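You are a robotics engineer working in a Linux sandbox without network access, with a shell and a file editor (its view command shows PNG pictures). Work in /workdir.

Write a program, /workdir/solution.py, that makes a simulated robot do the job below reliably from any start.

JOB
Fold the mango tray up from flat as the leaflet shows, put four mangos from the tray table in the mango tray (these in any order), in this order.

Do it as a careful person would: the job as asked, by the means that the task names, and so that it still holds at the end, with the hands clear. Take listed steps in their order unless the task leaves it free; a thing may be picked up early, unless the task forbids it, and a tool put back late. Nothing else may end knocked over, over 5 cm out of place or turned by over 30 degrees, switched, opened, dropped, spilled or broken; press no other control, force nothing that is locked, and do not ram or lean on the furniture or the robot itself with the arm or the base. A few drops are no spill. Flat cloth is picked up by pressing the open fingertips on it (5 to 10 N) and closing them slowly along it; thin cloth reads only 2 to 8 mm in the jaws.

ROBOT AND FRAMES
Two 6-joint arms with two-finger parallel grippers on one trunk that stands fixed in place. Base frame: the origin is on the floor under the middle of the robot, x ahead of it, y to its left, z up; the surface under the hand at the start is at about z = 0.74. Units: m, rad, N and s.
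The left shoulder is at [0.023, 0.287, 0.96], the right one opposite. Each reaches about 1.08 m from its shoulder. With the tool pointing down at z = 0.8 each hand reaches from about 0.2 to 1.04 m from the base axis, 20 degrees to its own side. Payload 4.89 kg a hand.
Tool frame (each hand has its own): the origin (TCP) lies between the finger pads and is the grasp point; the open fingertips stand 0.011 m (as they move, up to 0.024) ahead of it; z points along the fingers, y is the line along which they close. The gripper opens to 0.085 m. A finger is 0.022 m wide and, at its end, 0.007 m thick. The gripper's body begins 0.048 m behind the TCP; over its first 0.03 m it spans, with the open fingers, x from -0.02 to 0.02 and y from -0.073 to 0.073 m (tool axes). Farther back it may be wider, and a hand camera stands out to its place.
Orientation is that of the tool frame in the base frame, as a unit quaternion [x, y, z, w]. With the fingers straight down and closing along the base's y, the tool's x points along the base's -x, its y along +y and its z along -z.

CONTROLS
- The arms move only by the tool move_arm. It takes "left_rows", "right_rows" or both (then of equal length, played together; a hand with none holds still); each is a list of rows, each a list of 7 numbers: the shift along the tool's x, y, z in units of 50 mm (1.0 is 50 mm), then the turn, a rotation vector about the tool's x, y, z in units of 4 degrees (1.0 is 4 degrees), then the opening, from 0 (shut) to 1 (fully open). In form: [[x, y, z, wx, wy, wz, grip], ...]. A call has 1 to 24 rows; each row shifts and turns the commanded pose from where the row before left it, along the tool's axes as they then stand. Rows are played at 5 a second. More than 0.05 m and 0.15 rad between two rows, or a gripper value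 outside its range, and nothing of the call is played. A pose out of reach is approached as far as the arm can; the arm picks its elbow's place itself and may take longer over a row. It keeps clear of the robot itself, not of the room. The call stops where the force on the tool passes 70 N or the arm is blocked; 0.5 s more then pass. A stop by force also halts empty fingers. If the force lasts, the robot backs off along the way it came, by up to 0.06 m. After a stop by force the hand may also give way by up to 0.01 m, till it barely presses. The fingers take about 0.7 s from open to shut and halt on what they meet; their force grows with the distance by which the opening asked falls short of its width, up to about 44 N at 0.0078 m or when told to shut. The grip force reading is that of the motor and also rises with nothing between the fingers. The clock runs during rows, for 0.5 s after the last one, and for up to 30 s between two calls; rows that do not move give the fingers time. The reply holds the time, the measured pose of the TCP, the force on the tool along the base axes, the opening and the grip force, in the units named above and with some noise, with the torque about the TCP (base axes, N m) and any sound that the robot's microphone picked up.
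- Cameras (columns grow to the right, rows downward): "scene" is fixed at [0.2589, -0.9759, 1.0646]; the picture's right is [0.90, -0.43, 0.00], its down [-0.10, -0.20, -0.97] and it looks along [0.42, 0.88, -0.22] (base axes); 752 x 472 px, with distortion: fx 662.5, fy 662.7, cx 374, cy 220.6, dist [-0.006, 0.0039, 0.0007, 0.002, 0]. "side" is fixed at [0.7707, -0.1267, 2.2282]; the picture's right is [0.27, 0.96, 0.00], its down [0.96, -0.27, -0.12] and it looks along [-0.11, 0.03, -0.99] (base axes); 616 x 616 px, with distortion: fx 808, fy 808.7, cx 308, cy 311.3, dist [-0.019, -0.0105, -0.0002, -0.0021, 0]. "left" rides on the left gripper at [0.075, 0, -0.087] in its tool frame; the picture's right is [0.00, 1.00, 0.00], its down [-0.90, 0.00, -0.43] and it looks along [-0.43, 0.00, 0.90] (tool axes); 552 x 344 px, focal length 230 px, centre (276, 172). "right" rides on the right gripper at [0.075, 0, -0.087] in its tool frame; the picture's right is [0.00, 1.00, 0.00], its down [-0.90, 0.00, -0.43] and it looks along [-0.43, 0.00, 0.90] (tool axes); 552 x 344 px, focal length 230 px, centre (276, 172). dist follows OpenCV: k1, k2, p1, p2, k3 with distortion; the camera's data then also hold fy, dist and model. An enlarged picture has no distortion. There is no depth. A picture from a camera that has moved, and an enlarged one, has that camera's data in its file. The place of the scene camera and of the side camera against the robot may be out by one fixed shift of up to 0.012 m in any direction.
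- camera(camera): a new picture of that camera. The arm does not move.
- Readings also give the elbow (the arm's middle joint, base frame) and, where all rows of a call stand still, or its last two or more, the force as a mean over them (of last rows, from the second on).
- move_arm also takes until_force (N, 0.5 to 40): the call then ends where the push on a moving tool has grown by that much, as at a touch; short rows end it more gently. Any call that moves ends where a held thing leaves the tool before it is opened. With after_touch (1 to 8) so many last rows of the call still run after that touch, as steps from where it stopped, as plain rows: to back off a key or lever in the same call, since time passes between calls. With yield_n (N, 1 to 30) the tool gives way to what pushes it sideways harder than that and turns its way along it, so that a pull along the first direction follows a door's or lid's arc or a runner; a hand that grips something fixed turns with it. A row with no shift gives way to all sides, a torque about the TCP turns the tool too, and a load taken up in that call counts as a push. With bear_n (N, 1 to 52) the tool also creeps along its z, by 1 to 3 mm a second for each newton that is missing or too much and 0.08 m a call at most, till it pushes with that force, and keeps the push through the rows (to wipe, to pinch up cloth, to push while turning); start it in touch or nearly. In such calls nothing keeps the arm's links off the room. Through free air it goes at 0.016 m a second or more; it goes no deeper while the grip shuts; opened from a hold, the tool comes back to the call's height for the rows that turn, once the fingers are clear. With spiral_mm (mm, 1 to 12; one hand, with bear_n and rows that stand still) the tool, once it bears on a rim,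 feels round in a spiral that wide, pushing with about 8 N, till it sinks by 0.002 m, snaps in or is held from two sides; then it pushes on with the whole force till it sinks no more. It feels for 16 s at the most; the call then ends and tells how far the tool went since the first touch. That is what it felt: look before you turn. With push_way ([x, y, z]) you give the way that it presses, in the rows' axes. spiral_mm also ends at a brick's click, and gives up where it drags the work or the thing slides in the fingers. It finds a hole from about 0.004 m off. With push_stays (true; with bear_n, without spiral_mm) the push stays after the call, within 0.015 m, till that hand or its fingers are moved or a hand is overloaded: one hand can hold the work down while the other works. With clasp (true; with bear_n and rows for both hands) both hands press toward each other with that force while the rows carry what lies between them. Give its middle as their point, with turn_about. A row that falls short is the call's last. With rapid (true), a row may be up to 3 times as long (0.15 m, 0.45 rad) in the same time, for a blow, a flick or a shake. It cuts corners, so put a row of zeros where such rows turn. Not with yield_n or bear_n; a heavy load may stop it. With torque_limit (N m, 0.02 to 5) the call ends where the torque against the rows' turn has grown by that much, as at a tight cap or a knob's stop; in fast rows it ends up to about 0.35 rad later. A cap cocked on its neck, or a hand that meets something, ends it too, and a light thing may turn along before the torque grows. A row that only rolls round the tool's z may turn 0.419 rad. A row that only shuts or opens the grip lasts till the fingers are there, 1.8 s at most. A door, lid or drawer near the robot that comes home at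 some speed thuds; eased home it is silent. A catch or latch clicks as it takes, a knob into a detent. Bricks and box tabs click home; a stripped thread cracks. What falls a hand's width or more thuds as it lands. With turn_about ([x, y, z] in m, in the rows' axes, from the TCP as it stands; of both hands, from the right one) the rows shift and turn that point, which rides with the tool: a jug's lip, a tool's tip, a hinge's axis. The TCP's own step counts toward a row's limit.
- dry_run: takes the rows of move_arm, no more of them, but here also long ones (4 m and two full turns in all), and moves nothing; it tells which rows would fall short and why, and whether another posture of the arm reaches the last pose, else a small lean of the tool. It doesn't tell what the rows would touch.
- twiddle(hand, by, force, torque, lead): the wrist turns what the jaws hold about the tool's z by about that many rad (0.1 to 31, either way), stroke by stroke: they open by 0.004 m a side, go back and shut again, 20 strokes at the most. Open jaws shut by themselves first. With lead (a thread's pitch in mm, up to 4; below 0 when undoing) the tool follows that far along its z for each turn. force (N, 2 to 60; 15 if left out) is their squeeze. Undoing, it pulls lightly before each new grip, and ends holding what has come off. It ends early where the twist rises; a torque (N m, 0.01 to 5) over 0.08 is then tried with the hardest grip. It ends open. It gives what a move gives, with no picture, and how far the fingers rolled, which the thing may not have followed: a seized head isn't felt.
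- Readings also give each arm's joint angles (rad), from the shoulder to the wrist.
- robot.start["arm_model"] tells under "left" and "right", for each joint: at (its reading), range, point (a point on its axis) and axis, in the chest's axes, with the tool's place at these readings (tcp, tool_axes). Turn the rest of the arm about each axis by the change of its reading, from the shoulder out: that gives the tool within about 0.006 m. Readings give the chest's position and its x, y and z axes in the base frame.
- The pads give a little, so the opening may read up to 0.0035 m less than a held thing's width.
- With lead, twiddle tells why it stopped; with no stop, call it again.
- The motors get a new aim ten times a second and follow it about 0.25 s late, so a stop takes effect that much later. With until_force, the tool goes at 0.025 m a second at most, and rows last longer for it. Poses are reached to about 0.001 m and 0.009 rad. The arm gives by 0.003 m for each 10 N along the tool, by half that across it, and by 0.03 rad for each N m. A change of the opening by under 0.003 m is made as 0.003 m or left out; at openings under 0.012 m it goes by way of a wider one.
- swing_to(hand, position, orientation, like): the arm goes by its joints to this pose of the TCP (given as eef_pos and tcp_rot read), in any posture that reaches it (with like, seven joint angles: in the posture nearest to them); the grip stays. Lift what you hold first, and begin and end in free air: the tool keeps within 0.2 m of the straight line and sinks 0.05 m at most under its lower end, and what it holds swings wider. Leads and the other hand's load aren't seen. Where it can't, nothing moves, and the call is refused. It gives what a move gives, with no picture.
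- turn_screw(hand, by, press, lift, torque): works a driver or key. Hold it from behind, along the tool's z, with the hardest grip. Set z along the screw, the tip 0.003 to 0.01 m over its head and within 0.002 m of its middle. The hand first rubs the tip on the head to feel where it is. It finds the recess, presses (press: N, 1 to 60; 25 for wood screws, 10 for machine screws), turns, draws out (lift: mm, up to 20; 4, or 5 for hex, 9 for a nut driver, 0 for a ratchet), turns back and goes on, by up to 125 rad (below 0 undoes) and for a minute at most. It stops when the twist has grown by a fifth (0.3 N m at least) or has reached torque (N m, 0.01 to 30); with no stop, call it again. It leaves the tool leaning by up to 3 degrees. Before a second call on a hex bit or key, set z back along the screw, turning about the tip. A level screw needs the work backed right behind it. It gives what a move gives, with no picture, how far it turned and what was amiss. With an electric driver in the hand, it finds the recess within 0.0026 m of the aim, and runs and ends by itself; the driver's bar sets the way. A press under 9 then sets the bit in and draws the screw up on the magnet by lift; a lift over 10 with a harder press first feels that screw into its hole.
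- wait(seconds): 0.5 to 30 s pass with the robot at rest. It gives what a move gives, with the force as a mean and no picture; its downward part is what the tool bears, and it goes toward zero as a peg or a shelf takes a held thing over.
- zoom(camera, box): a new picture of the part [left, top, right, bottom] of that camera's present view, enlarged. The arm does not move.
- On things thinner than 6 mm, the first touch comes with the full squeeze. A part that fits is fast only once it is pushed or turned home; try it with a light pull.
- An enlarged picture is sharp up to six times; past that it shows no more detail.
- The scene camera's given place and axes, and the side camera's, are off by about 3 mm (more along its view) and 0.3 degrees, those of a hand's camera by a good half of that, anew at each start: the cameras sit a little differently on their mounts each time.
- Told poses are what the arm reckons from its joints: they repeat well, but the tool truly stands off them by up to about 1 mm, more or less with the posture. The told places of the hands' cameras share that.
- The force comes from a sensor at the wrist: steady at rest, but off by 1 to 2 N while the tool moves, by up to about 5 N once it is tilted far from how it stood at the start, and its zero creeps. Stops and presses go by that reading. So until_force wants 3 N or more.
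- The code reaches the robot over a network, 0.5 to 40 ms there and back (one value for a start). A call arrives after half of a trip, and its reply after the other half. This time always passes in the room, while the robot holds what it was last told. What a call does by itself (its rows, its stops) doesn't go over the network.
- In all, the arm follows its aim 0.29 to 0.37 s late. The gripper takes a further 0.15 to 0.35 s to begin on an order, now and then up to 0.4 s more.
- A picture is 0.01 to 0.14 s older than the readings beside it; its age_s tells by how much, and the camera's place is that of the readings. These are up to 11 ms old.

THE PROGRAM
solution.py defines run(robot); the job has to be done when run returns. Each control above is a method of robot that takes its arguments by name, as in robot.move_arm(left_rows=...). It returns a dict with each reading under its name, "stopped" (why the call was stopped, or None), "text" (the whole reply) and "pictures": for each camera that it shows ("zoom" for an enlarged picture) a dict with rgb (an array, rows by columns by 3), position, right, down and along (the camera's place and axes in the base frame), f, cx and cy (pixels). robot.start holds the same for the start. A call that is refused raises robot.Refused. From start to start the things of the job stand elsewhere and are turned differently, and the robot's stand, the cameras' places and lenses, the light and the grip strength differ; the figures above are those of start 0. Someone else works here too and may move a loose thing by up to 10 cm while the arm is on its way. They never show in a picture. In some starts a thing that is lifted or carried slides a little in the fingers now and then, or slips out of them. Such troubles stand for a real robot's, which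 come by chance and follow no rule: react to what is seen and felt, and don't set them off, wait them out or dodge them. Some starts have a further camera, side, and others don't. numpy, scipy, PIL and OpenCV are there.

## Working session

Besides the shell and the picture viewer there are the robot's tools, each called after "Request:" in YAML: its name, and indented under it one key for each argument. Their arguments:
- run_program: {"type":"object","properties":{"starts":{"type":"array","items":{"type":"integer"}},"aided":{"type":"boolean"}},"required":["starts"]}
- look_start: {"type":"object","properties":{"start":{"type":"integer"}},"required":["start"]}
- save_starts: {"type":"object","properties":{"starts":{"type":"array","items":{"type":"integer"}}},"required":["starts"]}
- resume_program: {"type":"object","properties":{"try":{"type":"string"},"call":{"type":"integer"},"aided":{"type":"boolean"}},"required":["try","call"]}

Start 0 reads:
t: 0.0
left_eef_pos: [0.6, 0.1301, 0.9746]
left_tcp_rot: [0.001, 1.0, 0.0, -0.001]
left_contact_force: [0.0, 0.0, 0.0]
left_moment: [0.0, 0.0, 0.0]
left_finger_gap: 0.0851
left_gripper_force: 0.0
left_joint angles: [0.272, 0.323, 0.0, 1.63, 1.951, 1.571, 0.271]
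left_elbow: [0.1879, 0.3771, 1.3631]
right_eef_pos: [0.6424, -0.3125, 1.0037]
right_tcp_rot: [0.0, 1.0, 0.0, 0.0]
right_contact_force: [0.0, 0.0, 0.0]
right_moment: [0.0, 0.0, 0.0]
right_finger_gap: 0.0851
right_gripper_force: 0.1
right_joint angles: [-0.045, 0.251, 0.0, 1.646, 1.897, 1.571, -0.045]
right_elbow: [0.166, -0.418, 1.372]
chest position: [0.0, 0.0001, 0.9599]
chest axes: [[1.0, -0.0002, 0.0], [0.0002, 1.0, 0.0], [0.0, 0.0, 1.0]]
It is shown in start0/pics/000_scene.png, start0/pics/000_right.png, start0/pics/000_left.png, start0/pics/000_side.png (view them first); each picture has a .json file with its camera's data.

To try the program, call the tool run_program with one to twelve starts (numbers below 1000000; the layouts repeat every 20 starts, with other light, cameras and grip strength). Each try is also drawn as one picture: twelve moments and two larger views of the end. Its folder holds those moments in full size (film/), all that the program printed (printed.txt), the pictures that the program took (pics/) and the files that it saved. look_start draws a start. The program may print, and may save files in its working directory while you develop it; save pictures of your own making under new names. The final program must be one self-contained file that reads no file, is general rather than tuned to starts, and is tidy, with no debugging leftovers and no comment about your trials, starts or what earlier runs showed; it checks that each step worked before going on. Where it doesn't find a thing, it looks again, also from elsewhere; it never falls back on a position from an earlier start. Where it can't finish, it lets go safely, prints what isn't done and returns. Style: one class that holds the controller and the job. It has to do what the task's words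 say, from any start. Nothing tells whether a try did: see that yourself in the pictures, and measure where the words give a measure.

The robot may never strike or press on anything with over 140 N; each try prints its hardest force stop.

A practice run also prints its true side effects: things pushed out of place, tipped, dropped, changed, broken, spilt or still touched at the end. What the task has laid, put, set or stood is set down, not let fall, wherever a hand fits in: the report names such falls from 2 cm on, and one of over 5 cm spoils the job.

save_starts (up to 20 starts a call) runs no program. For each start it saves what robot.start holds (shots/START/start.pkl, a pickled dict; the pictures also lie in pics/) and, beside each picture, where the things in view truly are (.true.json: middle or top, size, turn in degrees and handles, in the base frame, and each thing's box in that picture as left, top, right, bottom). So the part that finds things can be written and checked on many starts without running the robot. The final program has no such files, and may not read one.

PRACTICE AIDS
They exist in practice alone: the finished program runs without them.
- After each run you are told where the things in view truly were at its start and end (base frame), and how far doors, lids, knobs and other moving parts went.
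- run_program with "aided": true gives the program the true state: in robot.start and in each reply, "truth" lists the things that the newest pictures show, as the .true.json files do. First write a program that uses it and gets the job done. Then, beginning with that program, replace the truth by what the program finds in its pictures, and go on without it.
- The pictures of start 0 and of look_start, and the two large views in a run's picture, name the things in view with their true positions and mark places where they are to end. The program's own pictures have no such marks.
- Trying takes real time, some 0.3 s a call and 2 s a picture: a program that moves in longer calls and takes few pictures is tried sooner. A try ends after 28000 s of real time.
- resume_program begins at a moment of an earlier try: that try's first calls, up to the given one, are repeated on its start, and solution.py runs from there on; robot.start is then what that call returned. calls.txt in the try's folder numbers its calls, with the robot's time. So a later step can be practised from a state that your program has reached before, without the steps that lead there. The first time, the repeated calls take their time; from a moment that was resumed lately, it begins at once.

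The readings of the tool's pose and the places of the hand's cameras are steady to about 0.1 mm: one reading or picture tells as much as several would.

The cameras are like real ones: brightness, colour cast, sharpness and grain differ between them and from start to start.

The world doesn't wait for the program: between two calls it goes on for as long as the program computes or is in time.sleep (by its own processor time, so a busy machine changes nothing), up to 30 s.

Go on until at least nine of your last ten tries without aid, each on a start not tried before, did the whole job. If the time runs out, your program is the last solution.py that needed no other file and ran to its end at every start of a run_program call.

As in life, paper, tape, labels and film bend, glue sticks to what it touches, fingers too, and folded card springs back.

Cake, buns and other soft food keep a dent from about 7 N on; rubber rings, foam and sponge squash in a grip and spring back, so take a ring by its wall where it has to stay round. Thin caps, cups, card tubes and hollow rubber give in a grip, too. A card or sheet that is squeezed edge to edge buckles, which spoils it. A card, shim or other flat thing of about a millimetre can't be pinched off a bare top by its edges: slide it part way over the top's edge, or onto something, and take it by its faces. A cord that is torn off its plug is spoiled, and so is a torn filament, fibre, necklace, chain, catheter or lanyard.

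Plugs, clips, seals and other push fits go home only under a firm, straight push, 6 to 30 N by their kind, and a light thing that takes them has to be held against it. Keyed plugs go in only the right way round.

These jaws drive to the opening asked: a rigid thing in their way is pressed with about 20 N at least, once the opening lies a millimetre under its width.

```bash
cd /workdir; ls -laR . | head -60; cat start0/pics/*.json | head -150; nproc; free -g
```

```text
.:
total 16
drwxr-xr-x  4 agent agent 4096 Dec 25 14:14 .
drwxr-xr-x 22 root  root  4096 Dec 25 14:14 ..
drwxr-xr-x  2 agent agent 4096 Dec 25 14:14 pics
drwxr-xr-x  3 agent agent 4096 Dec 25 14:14 start0

./pics:
total 8
drwxr-xr-x 2 agent agent 4096 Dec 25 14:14 .
drwxr-xr-x 4 agent agent 4096 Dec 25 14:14 ..

./start0:
total 12
drwxr-xr-x 3 agent agent 4096 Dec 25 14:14 .
drwxr-xr-x 4 agent agent 4096 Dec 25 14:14 ..
drwxr-xr-x 2 agent agent 4096 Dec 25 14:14 pics

./start0/pics:
total 1736
drwxr-xr-x 2 agent agent   4096 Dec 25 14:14 .
drwxr-xr-x 3 agent agent   4096 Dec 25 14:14 ..
-rw-r--r-- 1 agent agent    194 Jan  1  1970 000_left.json
-rw-r--r-- 1 agent agent 293216 Jan  1  1970 000_left.png
-rw-r--r-- 1 agent agent    187 Jan  1  1970 000_right.json
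-rw-r--r-- 1 agent agent 250176 Jan  1  1970 000_right.png
-rw-r--r-- 1 agent agent    272 Jan  1  1970 000_scene.json
-rw-r--r-- 1 agent agent 567244 Jan  1  1970 000_scene.png
-rw-r--r-- 1 agent agent    278 Jan  1  1970 000_side.json
-rw-r--r-- 1 agent agent 630926 Jan  1  1970 000_side.png
{"position": [0.5245, 0.1307, 1.0621], "right": [0.0017, 1.0, -0.0], "down": [0.9032, -0.0016, 0.4293], "along": [0.4293, -0.0007, -0.9032], "f": 230.5, "cx": 276.0, "cy": 172.0, "age_s": 0.043}{"position": [0.568, -0.3132, 1.0905], "right": [0.0007, 1.0, 0.0003], "down": [0.9029, -0.0008, 0.43], "along": [0.43, 0.0, -0.9029], "f": 230.5, "cx": 276.0, "cy": 172.0, "age_s": 0.04}{"position": [0.2589, -0.9759, 1.0646], "right": [0.9019, -0.432, 0.0], "down": [-0.0963, -0.201, -0.9748], "along": [0.4211, 0.8792, -0.2229], "f": 662.5, "cx": 374.0, "cy": 220.6, "fy": 662.7, "dist": [-0.006, 0.0039, 0.0007, 0.002, 0], "model": "radial", "age_s": 0.07}{"position": [0.7707, -0.1267, 2.2282], "right": [0.2745, 0.9616, 0.0], "down": [0.9552, -0.2726, -0.1151], "along": [-0.1107, 0.0316, -0.9933], "f": 808.0, "cx": 308.0, "cy": 311.3, "fy": 808.7, "dist": [-0.019, -0.0105, -0.0002, -0.0021, 0], "model": "radial", "age_s": 0.107}2
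               total        used        free      shared  buff/cache   available
Mem:               3           0           3           0           0           3
Swap:              0           0           0
```

View /workdir/start0/pics/000_scene.png

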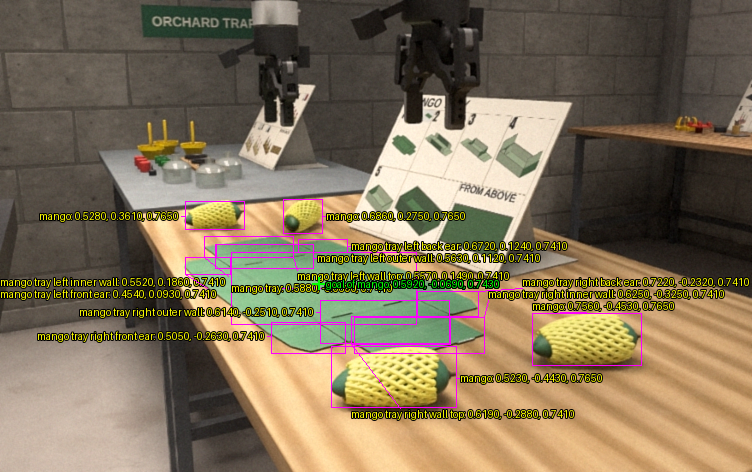

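View /workdir/start0/pics/000_side.png

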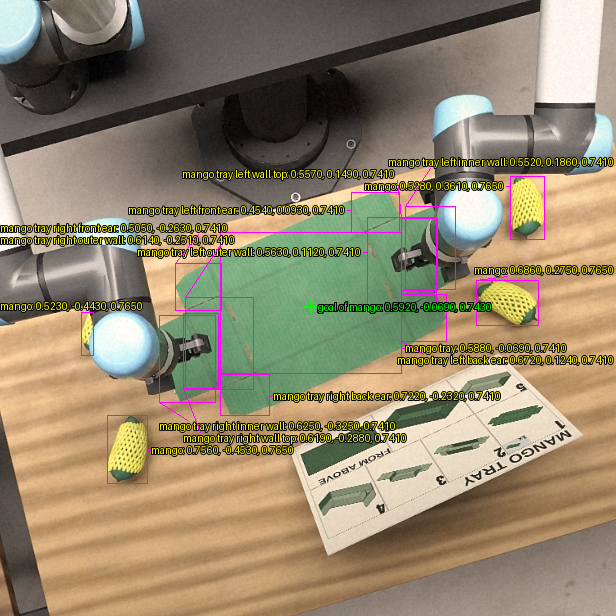

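View /workdir/start0/pics/000_left.png

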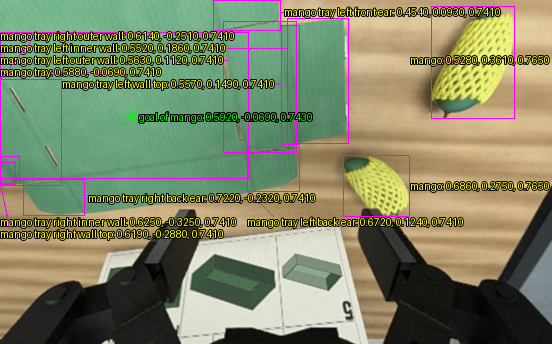

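View /workdir/start0/pics/000_right.png

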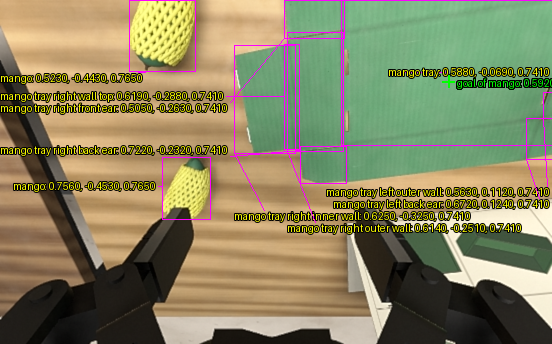

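Request:
save_starts:
  starts: [0,1,2,3,4,5,6,7,8,9,10,11,12,13,14,15,16,17,18,19]

```text
shots/0: start.pkl, pics/000_scene.true.json, pics/000_right.true.json, pics/000_left.true.json, pics/000_side.true.json
shots/1: start.pkl, pics/000_scene.true.json, pics/000_right.true.json, pics/000_left.true.json, pics/000_side.true.json
shots/2: start.pkl, pics/000_scene.true.json, pics/000_right.true.json, pics/000_left.true.json, pics/000_side.true.json
shots/3: start.pkl, pics/000_scene.true.json, pics/000_right.true.json, pics/000_left.true.json, pics/000_side.true.json
shots/4: start.pkl, pics/000_scene.true.json, pics/000_right.true.json, pics/000_left.true.json, pics/000_side.true.json
shots/5: start.pkl, pics/000_scene.true.json, pics/000_right.true.json, pics/000_left.true.json, pics/000_side.true.json
shots/6: start.pkl, pics/000_scene.true.json, pics/000_right.true.json, pics/000_left.true.json, pics/000_side.true.json
shots/7: start.pkl, pics/000_scene.true.json, pics/000_right.true.json, pics/000_left.true.json, pics/000_side.true.json
shots/8: start.pkl, pics/000_scene.true.json, pics/000_right.true.json, pics/000_left.true.json, pics/000_side.true.json
shots/9: start.pkl, pics/000_scene.true.json, pics/000_right.true.json, pics/000_left.true.json, pics/000_side.true.json
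shots/10: start.pkl, pics/000_scene.true.json, pics/000_right.true.json, pics/000_left.true.json, pics/000_side.true.json
shots/11: start.pkl, pics/000_scene.true.json, pics/000_right.true.json, pics/000_left.true.json, pics/000_side.true.json
shots/12: start.pkl, pics/000_scene.true.json, pics/000_right.true.json, pics/000_left.true.json, pics/000_side.true.json
shots/13: start.pkl, pics/000_scene.true.json, pics/000_right.true.json, pics/000_left.true.json, pics/000_side.true.json
shots/14: start.pkl, pics/000_scene.true.json, pics/000_right.true.json, pics/000_left.true.json, pics/000_side.true.json
shots/15: start.pkl, pics/000_scene.true.json, pics/000_right.true.json, pics/000_left.true.json, pics/000_side.true.json
shots/16: start.pkl, pics/000_scene.true.json, pics/000_right.true.json, pics/000_left.true.json, pics/000_side.true.json
shots/17: start.pkl, pics/000_scene.true.json, pics/000_right.true.json, pics/000_left.true.json, pics/000_side.true.json
shots/18: start.pkl, pics/000_scene.true.json, pics/000_right.true.json, pics/000_left.true.json, pics/000_side.true.json
shots/19: start.pkl, pics/000_scene.true.json, pics/000_right.true.json, pics/000_left.true.json, pics/000_side.true.json
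```

```bash
cd /workdir; cat > solution.py <<'EOF'
def run(robot):
    print(robot.start.keys())
    print(robot.start['text'])
    print(robot.start.get('truth'))
    print(robot.start['arm_model'])
    print([m for m in dir(robot)])
    r = robot.zoom(camera='scene', box=[340,80,590,290])
    print(r['text'])
    robot.zoom(camera='scene', box=[360,95,480,190])
    robot.zoom(camera='scene', box=[450,95,570,190])
    robot.zoom(camera='scene', box=[350,170,470,265])
    robot.zoom(camera='scene', box=[430,170,550,265])
    robot.zoom(camera='side', box=[280,350,590,560])
    robot.zoom(camera='side', box=[140,170,480,430])
    robot.zoom(camera='scene', box=[170,210,500,370])
EOF
```

```text
(no output)
```

Request:
run_program:
  starts: [0]
  aided: true

```text
start 0: the program ran to its end; ended at 0 s after 8 calls; force stops 0; side effects: none; picture: runs/002_start0/film.png
truly, at the start (base frame, m): mango tray middle [0.588, -0.069, 0.741], turned -82.0 degrees; mango middle [0.523, -0.443, 0.765], turned -27.0 degrees; mango tray inside top [0.592, -0.069, 0.743], turned -82.0 degrees; mango middle [0.756, -0.453, 0.765], turned -27.0 degrees; mango middle [0.686, 0.275, 0.765], turned 43.0 degrees; mango middle [0.528, 0.361, 0.765], turned -14.0 degrees; mango tray left outer wall middle [0.563, 0.112, 0.741], turned to 0.0 degrees (shut 90.0, open 0.0); mango tray left wall top middle [0.557, 0.149, 0.741], turned to 0.0 degrees (shut 90.0, open 0.0); mango tray left back ear middle [0.672, 0.124, 0.741], turned to 0.0 degrees (shut 90.0, open 0.0); mango tray left inner wall middle [0.552, 0.186, 0.741], turned to 0.0 degrees (shut 90.0, open 0.0); mango tray right inner wall middle [0.625, -0.325, 0.741], turned to 0.0 degrees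 (shut 90.0, open 0.0); mango tray right wall top middle [0.619, -0.288, 0.741], turned to 0.0 degrees (shut 90.0, open 0.0); mango tray right outer wall middle [0.614, -0.251, 0.741], turned to 0.0 degrees (shut 90.0, open 0.0); mango tray left front ear middle [0.454, 0.093, 0.741], turned to 0.0 degrees (shut 90.0, open 0.0); mango tray right back ear middle [0.722, -0.232, 0.741], turned to 0.0 degrees (shut 90.0, open 0.0); mango tray right front ear middle [0.505, -0.263, 0.741], turned to 0.0 degrees (shut 90.0, open 0.0)
truly, at the end (base frame, m): mango tray middle [0.588, -0.069, 0.741], turned -82.0 degrees; mango middle [0.523, -0.443, 0.765], turned -27.0 degrees; mango tray inside top [0.592, -0.069, 0.743], turned -82.0 degrees; mango middle [0.756, -0.453, 0.765], turned -27.0 degrees; mango middle [0.686, 0.275, 0.765], turned 43.0 degrees; mango middle [0.528, 0.361, 0.765], turned -14.0 degrees; mango tray left outer wall middle [0.563, 0.112, 0.741], turned to 0.0 degrees (shut 90.0, open 0.0); mango tray left wall top middle [0.557, 0.149, 0.741], turned to 0.0 degrees (shut 90.0, open 0.0); mango tray left back ear middle [0.672, 0.124, 0.741], turned to 0.0 degrees (shut 90.0, open 0.0); mango tray left inner wall middle [0.552, 0.186, 0.741], turned to 0.0 degrees (shut 90.0, open 0.0); mango tray right inner wall middle [0.625, -0.325, 0.741], turned to 0.0 degrees (shut 90.0, open 0.0); mango tray right wall top middle [0.619, -0.288, 0.741], turned to 0.0 degrees (shut 90.0, open 0.0); mango tray right outer wall middle [0.614, -0.251, 0.741], turned to 0.0 degrees (shut 90.0, open 0.0); mango tray left front ear middle [0.454, 0.093, 0.741], turned to 0.0 degrees (shut 90.0, open 0.0); mango tray right back ear middle [0.722, -0.232, 0.741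], turned to 0.0 degrees (shut 90.0, open 0.0); mango tray right front ear middle [0.505, -0.263, 0.741], turned to 0.0 degrees (shut 90.0, open 0.0)
truly, parts that move: mango tray left outer wall turns from 90 (shut) to 0 (open) degrees: 0 at the start, 0 to 0 on the way, 0 at the end; mango tray left wall top turns from 90 (shut) to 0 (open) degrees: 0 at the start, 0 to 0 on the way, 0 at the end; mango tray left back ear turns from 90 (shut) to 0 (open) degrees: 0 at the start, 0 to 0 on the way, 0 at the end; mango tray left inner wall turns from 90 (shut) to 0 (open) degrees: 0 at the start, 0 to 0 on the way, 0 at the end; mango tray right inner wall turns from 90 (shut) to 0 (open) degrees: 0 at the start, 0 to 0 on the way, 0 at the end; mango tray right wall top turns from 90 (shut) to 0 (open) degrees: 0 at the start, 0 to 0 on the way, 0 at the end; mango tray right outer wall turns from 90 (shut) to 0 (open) degrees: 0 at the start, 0 to 0 on the way, 0 at the end; mango tray left front ear turns from 90 (shut) to 0 (open) degrees: 0 at the start, 0 to 0 on the way, 0 at the end
hut_open': [90.0, 0.0]}, {'name': 'mango tray right back ear', 'centre': [0.722, -0.232, 0.741], 'handles': [[0.722, -0.262, 0.741]], 'moves': 'turns', 'axis': [-0.99, -0.14, 0.0], 'pivot': [0.719, -0.197, 0.741], 'now': 0.0, 'shut_open': [90.0, 0.0]}, {'name': 'mango tray right front ear', 'centre': [0.505, -0.263, 0.741], 'handles': [[0.513, -0.292, 0.741]], 'moves': 'turns', 'axis': [-0.99, -0.14, 0.0], 'pivot': [0.498, -0.229, 0.741], 'now': 0.0, 'shut_open': [90.0, 0.0]}]
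{'left': {'at': [0.27192, 0.32236, 0.0, 1.63084, 1.95198, 1.57045, 0.27105], 'range': [[-2.96706, 2.96706], [-1.65806, 1.95477], [0.0, 0.0], [0.03491, 2.86234], [-1.15192, 4.76475], [-2.96706, 2.96706], [-3.05433, 3.05433]], 'point': [[0.06, 0.42, 0.0], [0.0229, 0.2871, 0.0], [0.0229, 0.2871, 0.0], [0.1878, 0.3771, 0.4031], [0.5381, 0.2794, 0.2569], [0.504, 0.1571, 0.2569], [0.6002, 0.1302, 0.1568]], 'axis': [[0.0, 0.0, -1.0], [0.2686, 0.9632, 0.0], [0.0, 0.0, 0.0], [0.2686, 0.9632, 0.0], [-0.2686, -0.9632, 0.0], [0.9632, -0.2686, -0.0011], [0.0012, 0.0001, 1.0]], 'slides': [False, False, False, False, False, False, False], 'tcp': [0.6001, 0.1302, 0.0147], 'tool_axes': [[-1.0, 0.0009, 0.0012], [0.0009, 1.0, -0.0001], [-0.0012, -0.0001, -1.0]]}, 'right': {'at': [-0.04555, 0.2515, 0.0, 1.6455, 1.89682, 1.57097, -0.04555], 'range': [[-2.96706, 2.96706], [-1.65806, 1.95477], [0.0, 0.0], [0.03491, 2.86234], [-1.15192, 4.76475], [-2.96706, 2.96706], [-3.05433, 3.05433]], 'point': [[0.06, -0.42, 0.0], [0.0663, -0.2821, 0.0], [0.0663, -0.2821, 0.0], [0.166, -0.4178, 0.4116], [0.5369, -0.4348, 0.2859], [0.5427, -0.3079, 0.2859], [0.6426, -0.3125, 0.1859]], 'axis': [[0.0, 0.0, 1.0], [0.0456, 0.999, 0.0], [0.0, 0.0, 0.0], [0.0456, 0.999, 0.0], [-0.0456, -0.999, 0.0], [-0.999, 0.0456, 0.0004], [-0.0004, -0.0001, -1.0]], 'slides': [False, False, False, False, False, False, False], 'tcp': [0.6425, -0.3125, 0.0439], 'tool_axes': [[-1.0, 0.0001, 0.0004], [0.0001, 1.0, -0.0001], [-0.0004, -0.0001, -1.0]]}}
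['Refused', '__class__', '__delattr__', '__dict__', '__dir__', '__doc__', '__eq__', '__firstlineno__', '__format__', '__ge__', '__getattr__', '__getattribute__', '__getstate__', '__gt__', '__hash__', '__init__', '__init_subclass__', '__le__', '__lt__', '__module__', '__ne__', '__new__', '__reduce__', '__reduce_ex__', '__repr__', '__setattr__', '__sizeof__', '__static_attributes__', '__str__', '__subclasshook__', '__weakref__', '_answer', '_n', 'start']
2.24 times; it has an f, cx and cy of its own
```

```bash
cd /workdir; ls -R runs | head -40; cat runs/002_start0/printed.txt | head -c 9000; cat shots/0/pics/000_side.true.json
```

```text
runs:
002_start0

runs/002_start0:
calls.txt
film
film.png
pics
printed.txt
solution.py

runs/002_start0/film:
00_0s.png
01_0s.png
02_0s.png
03_0s.png
04_0s.png
05_0s.png
06_0s.png
07_0s.png
08_0s.png
09_0s.png
10_0s.png
11_0s.png

runs/002_start0/pics:
000_left.json
000_left.png
000_right.json
000_right.png
000_scene.json
000_scene.png
000_side.json
000_side.png
001_zoom.json
001_zoom.png
002_zoom.json
002_zoom.png
003_zoom.json
003_zoom.png
dict_keys(['stopped', 'text', 't', 'left_eef_pos', 'left_tcp_rot', 'left_contact_force', 'left_moment', 'left_finger_gap', 'left_gripper_force', 'left_joint angles', 'left_elbow', 'right_eef_pos', 'right_tcp_rot', 'right_contact_force', 'right_moment', 'right_finger_gap', 'right_gripper_force', 'right_joint angles', 'right_elbow', 'chest position', 'chest axes', 'truth', 'pictures', 'arm_model'])
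t: 0.0
left_eef_pos: [0.6, 0.1301, 0.9746]
left_tcp_rot: [0.001, 1.0, 0.0, -0.001]
left_contact_force: [0.0, 0.0, 0.0]
left_moment: [0.0, 0.0, 0.0]
left_finger_gap: 0.0851
left_gripper_force: 0.0
left_joint angles: [0.272, 0.323, 0.0, 1.63, 1.951, 1.571, 0.271]
left_elbow: [0.1879, 0.3771, 1.3631]
right_eef_pos: [0.6424, -0.3125, 1.0037]
right_tcp_rot: [0.0, 1.0, 0.0, 0.0]
right_contact_force: [0.0, 0.0, 0.0]
right_moment: [0.0, 0.0, 0.0]
right_finger_gap: 0.0851
right_gripper_force: 0.1
right_joint angles: [-0.045, 0.251, 0.0, 1.646, 1.897, 1.571, -0.045]
right_elbow: [0.166, -0.418, 1.372]
chest position: [0.0, 0.0001, 0.9599]
chest axes: [[1.0, -0.0002, 0.0], [0.0002, 1.0, 0.0], [0.0, 0.0, 1.0]]
[{'name': 'mango tray', 'centre': [0.588, -0.069, 0.741], 'size': [0.296, 0.153, 0.003], 'yaw': -82.0, 'tilt': 0, 'foot_top_z': [0.74, 0.743]}, {'name': 'mango', 'centre': [0.523, -0.443, 0.765], 'size': [0.114, 0.059, 0.054], 'yaw': -27.0, 'tilt': 7, 'foot_top_z': [0.732, 0.798]}, {'name': 'mango tray inside', 'top': [0.592, -0.069, 0.743], 'size': [0.252, 0.126], 'yaw': -82.0}, {'name': 'mango', 'centre': [0.756, -0.453, 0.765], 'size': [0.114, 0.059, 0.054], 'yaw': -27.0, 'tilt': 7, 'foot_top_z': [0.732, 0.798]}, {'name': 'mango', 'centre': [0.686, 0.275, 0.765], 'size': [0.114, 0.059, 0.054], 'yaw': 43.0, 'tilt': 7, 'foot_top_z': [0.732, 0.798]}, {'name': 'mango', 'centre': [0.528, 0.361, 0.765], 'size': [0.114, 0.059, 0.054], 'yaw': -14.0, 'tilt': 7, 'foot_top_z': [0.732, 0.798]}, {'name': 'mango tray left outer wall', 'centre': [0.563, 0.112, 0.741], 'moves': 'turns', 'axis': [0.99, 0.14, 0.0], 'pivot': [0.568, 0.077, 0.741], 'now': 0.0, 'shut_open': [90.0, 0.0]}, {'name': 'mango tray left wall top', 'centre': [0.557, 0.149, 0.741], 'moves': 'turns', 'axis': [0.99, 0.14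, 0.0], 'pivot': [0.558, 0.146, 0.741], 'now': 0.0, 'shut_open': [90.0, 0.0]}, {'name': 'mango tray left back ear', 'centre': [0.672, 0.124, 0.741], 'handles': [[0.664, 0.153, 0.741]], 'moves': 'turns', 'axis': [0.99, 0.14, 0.0], 'pivot': [0.679, 0.09, 0.741], 'now': 0.0, 'shut_open': [90.0, 0.0]}, {'name': 'mango tray left inner wall', 'centre': [0.552, 0.186, 0.741], 'handles': [[0.548, 0.212, 0.742]], 'moves': 'turns', 'axis': [0.99, 0.14, 0.0], 'pivot': [0.557, 0.152, 0.741], 'now': 0.0, 'shut_open': [90.0, 0.0]}, {'name': 'mango tray right inner wall', 'centre': [0.625, -0.325, 0.741], 'handles': [[0.628, -0.351, 0.742]], 'moves': 'turns', 'axis': [-0.99, -0.14, 0.0], 'pivot': [0.62, -0.291, 0.741], 'now': 0.0, 'shut_open': [90.0, 0.0]}, {'name': 'mango tray right wall top', 'centre': [0.619, -0.288, 0.741], 'moves': 'turns', 'axis': [-0.99, -0.14, 0.0], 'pivot': [0.619, -0.285, 0.741], 'now': 0.0, 'shut_open': [90.0, 0.0]}, {'name': 'mango tray right outer wall', 'centre': [0.614, -0.251, 0.741], 'moves': 'turns', 'axis': [-0.99, -0.14, 0.0], 'pivot': [0.609, -0.216, 0.741], 'now': 0.0, 'shut_open': [90.0, 0.0]}, {'name': 'mango tray left front ear', 'centre': [0.454, 0.093, 0.741], 'handles': [[0.454, 0.123, 0.741]], 'moves': 'turns', 'axis': [0.99, 0.14, 0.0], 'pivot': [0.457, 0.058, 0.741], 'now': 0.0, 'shut_open': [90.0, 0.0]}, {'name': 'mango tray right back ear', 'centre': [0.722, -0.232, 0.741], 'handles': [[0.722, -0.262, 0.741]], 'moves': 'turns', 'axis': [-0.99, -0.14, 0.0], 'pivot': [0.719, -0.197, 0.741], 'now': 0.0, 'shut_open': [90.0, 0.0]}, {'name': 'mango tray right front ear', 'centre': [0.505, -0.263, 0.741], 'handles': [[0.513, -0.292, 0.741]], 'moves': 'turns', 'axis': [-0.99, -0.14, 0.0], 'pivot': [0.498, -0.229, 0.741], 'now': 0.0, 'shut_open':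 [90.0, 0.0]}]
{'left': {'at': [0.27192, 0.32236, 0.0, 1.63084, 1.95198, 1.57045, 0.27105], 'range': [[-2.96706, 2.96706], [-1.65806, 1.95477], [0.0, 0.0], [0.03491, 2.86234], [-1.15192, 4.76475], [-2.96706, 2.96706], [-3.05433, 3.05433]], 'point': [[0.06, 0.42, 0.0], [0.0229, 0.2871, 0.0], [0.0229, 0.2871, 0.0], [0.1878, 0.3771, 0.4031], [0.5381, 0.2794, 0.2569], [0.504, 0.1571, 0.2569], [0.6002, 0.1302, 0.1568]], 'axis': [[0.0, 0.0, -1.0], [0.2686, 0.9632, 0.0], [0.0, 0.0, 0.0], [0.2686, 0.9632, 0.0], [-0.2686, -0.9632, 0.0], [0.9632, -0.2686, -0.0011], [0.0012, 0.0001, 1.0]], 'slides': [False, False, False, False, False, False, False], 'tcp': [0.6001, 0.1302, 0.0147], 'tool_axes': [[-1.0, 0.0009, 0.0012], [0.0009, 1.0, -0.0001], [-0.0012, -0.0001, -1.0]]}, 'right': {'at': [-0.04555, 0.2515, 0.0, 1.6455, 1.89682, 1.57097, -0.04555], 'range': [[-2.96706, 2.96706], [-1.65806, 1.95477], [0.0, 0.0], [0.03491, 2.86234], [-1.15192, 4.76475], [-2.96706, 2.96706], [-3.05433, 3.05433]], 'point': [[0.06, -0.42, 0.0], [0.0663, -0.2821, 0.0], [0.0663, -0.2821, 0.0], [0.166, -0.4178, 0.4116], [0.5369, -0.4348, 0.2859], [0.5427, -0.3079, 0.2859], [0.6426, -0.3125, 0.1859]], 'axis': [[0.0, 0.0, 1.0], [0.0456, 0.999, 0.0], [0.0, 0.0, 0.0], [0.0456, 0.999, 0.0], [-0.0456, -0.999, 0.0], [-0.999, 0.0456, 0.0004], [-0.0004, -0.0001, -1.0]], 'slides': [False, False, False, False, False, False, False], 'tcp': [0.6425, -0.3125, 0.0439], 'tool_axes': [[-1.0, 0.0001, 0.0004], [0.0001, 1.0, -0.0001], [-0.0004, -0.0001, -1.0]]}}
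['Refused', '__class__', '__delattr__', '__dict__', '__dir__', '__doc__', '__eq__', '__firstlineno__', '__format__', '__ge__', '__getattr__', '__getattribute__', '__getstate__', '__gt__', '__hash__', '__init__', '__init_subclass__', '__le__', '__lt__', '__module__', '__ne__', '__new__', '__reduce__', '__reduce_ex__', '__repr__', '__setattr__', '__sizeof__', '__static_attributes__', '__str__', '__subclasshook__', '__weakref__', '_answer', '_n', 'start']
2.24 times; it has an f, cx and cy of its own
{"time_s": 0.0, "things": [{"name": "mango tray", "centre": [0.588, -0.069, 0.741], "size": [0.296, 0.153, 0.003], "yaw": -82.0, "tilt": 0, "foot_top_z": [0.74, 0.743], "box": [220, 232, 401, 373]}, {"name": "mango", "centre": [0.523, -0.443, 0.765], "size": [0.114, 0.059, 0.054], "yaw": -27.0, "tilt": 7, "foot_top_z": [0.732, 0.798], "box": [81, 312, 93, 355]}, {"name": "mango tray inside", "top": [0.592, -0.069, 0.743], "size": [0.252, 0.126], "yaw": -82.0}, {"name": "mango", "centre": [0.756, -0.453, 0.765], "size": [0.114, 0.059, 0.054], "yaw": -27.0, "tilt": 7, "foot_top_z": [0.732, 0.798], "box": [107, 415, 147, 483]}, {"name": "mango", "centre": [0.686, 0.275, 0.765], "size": [0.114, 0.059, 0.054], "yaw": 43.0, "tilt": 7, "foot_top_z": [0.732, 0.798], "box": [476, 280, 538, 325]}, {"name": "mango", "centre": [0.528, 0.361, 0.765], "size": [0.114, 0.059, 0.054], "yaw": -14.0, "tilt": 7, "foot_top_z": [0.732, 0.798], "box": [510, 176, 544, 239]}, {"name": "mango tray left outer wall", "centre": [0.563, 0.112, 0.741], "moves": "turns", "axis": [0.99, 0.14, 0.0], "pivot": [0.568, 0.077, 0.741], "now": 0.0, "shut_open": [90.0, 0.0], "box": [367, 217, 436, 307]}, {"name": "mango tray left wall top", "centre": [0.557, 0.149, 0.741], "moves": "turns", "axis": [0.99, 0.14, 0.0],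 "pivot": [0.558, 0.146, 0.741], "now": 0.0, "shut_open": [90.0, 0.0], "box": [401, 218, 437, 290]}, {"name": "mango tray left back ear", "centre": [0.672, 0.124, 0.741], "handles": [[0.664, 0.153, 0.741]], "moves": "turns", "axis": [0.99, 0.14, 0.0], "pivot": [0.679, 0.09, 0.741], "now": 0.0, "shut_open": [90.0, 0.0], "box": [401, 294, 446, 341]}, {"name": "mango tray left inner wall", "centre": [0.552, 0.186, 0.741], "handles": [[0.548, 0.212, 0.742]], "moves": "turns", "axis": [0.99, 0.14, 0.0], "pivot": [0.557, 0.152, 0.741], "now": 0.0, "shut_open": [90.0, 0.0], "box": [405, 206, 455, 289]}, {"name": "mango tray right inner wall", "centre": [0.625, -0.325, 0.741], "handles": [[0.628, -0.351, 0.742]], "moves": "turns", "axis": [-0.99, -0.14, 0.0], "pivot": [0.62, -0.291, 0.741], "now": 0.0, "shut_open": [90.0, 0.0], "box": [159, 315, 215, 402]}, {"name": "mango tray right wall top", "centre": [0.619, -0.288, 0.741], "moves": "turns", "axis": [-0.99, -0.14, 0.0], "pivot": [0.619, -0.285, 0.741], "now": 0.0, "shut_open": [90.0, 0.0], "box": [183, 313, 218, 388]}, {"name": "mango tray right outer wall", "centre": [0.614, -0.251, 0.741], "moves": "turns", "axis": [-0.99, -0.14, 0.0], "pivot": [0.609, -0.216, 0.741], "now": 0.0, "shut_open": [90.0, 0.0], "box": [185, 297, 253, 389]}, {"name": "mango tray left front ear", "centre": [0.454, 0.093, 0.741], "handles": [[0.454, 0.123, 0.741]], "moves": "turns", "axis": [0.99, 0.14, 0.0], "pivot": [0.457, 0.058, 0.741], "now": 0.0, "shut_open": [90.0, 0.0], "box": [351, 192, 399, 232]}, {"name": "mango tray right back ear", "centre": [0.722, -0.232, 0.741], "handles": [[0.722, -0.262, 0.741]], "moves": "turns", "axis": [-0.99, -0.14, 0.0], "pivot": [0.719, -0.197, 0.741], "now": 0.0, "shut_open": [90.0, 0.0], "box": [220, 374,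 269, 415]}, {"name": "mango tray right front ear", "centre": [0.505, -0.263, 0.741], "handles": [[0.513, -0.292, 0.741]], "moves": "turns", "axis": [-0.99, -0.14, 0.0], "pivot": [0.498, -0.229, 0.741], "now": 0.0, "shut_open": [90.0, 0.0], "box": [175, 263, 221, 310]}]}
```

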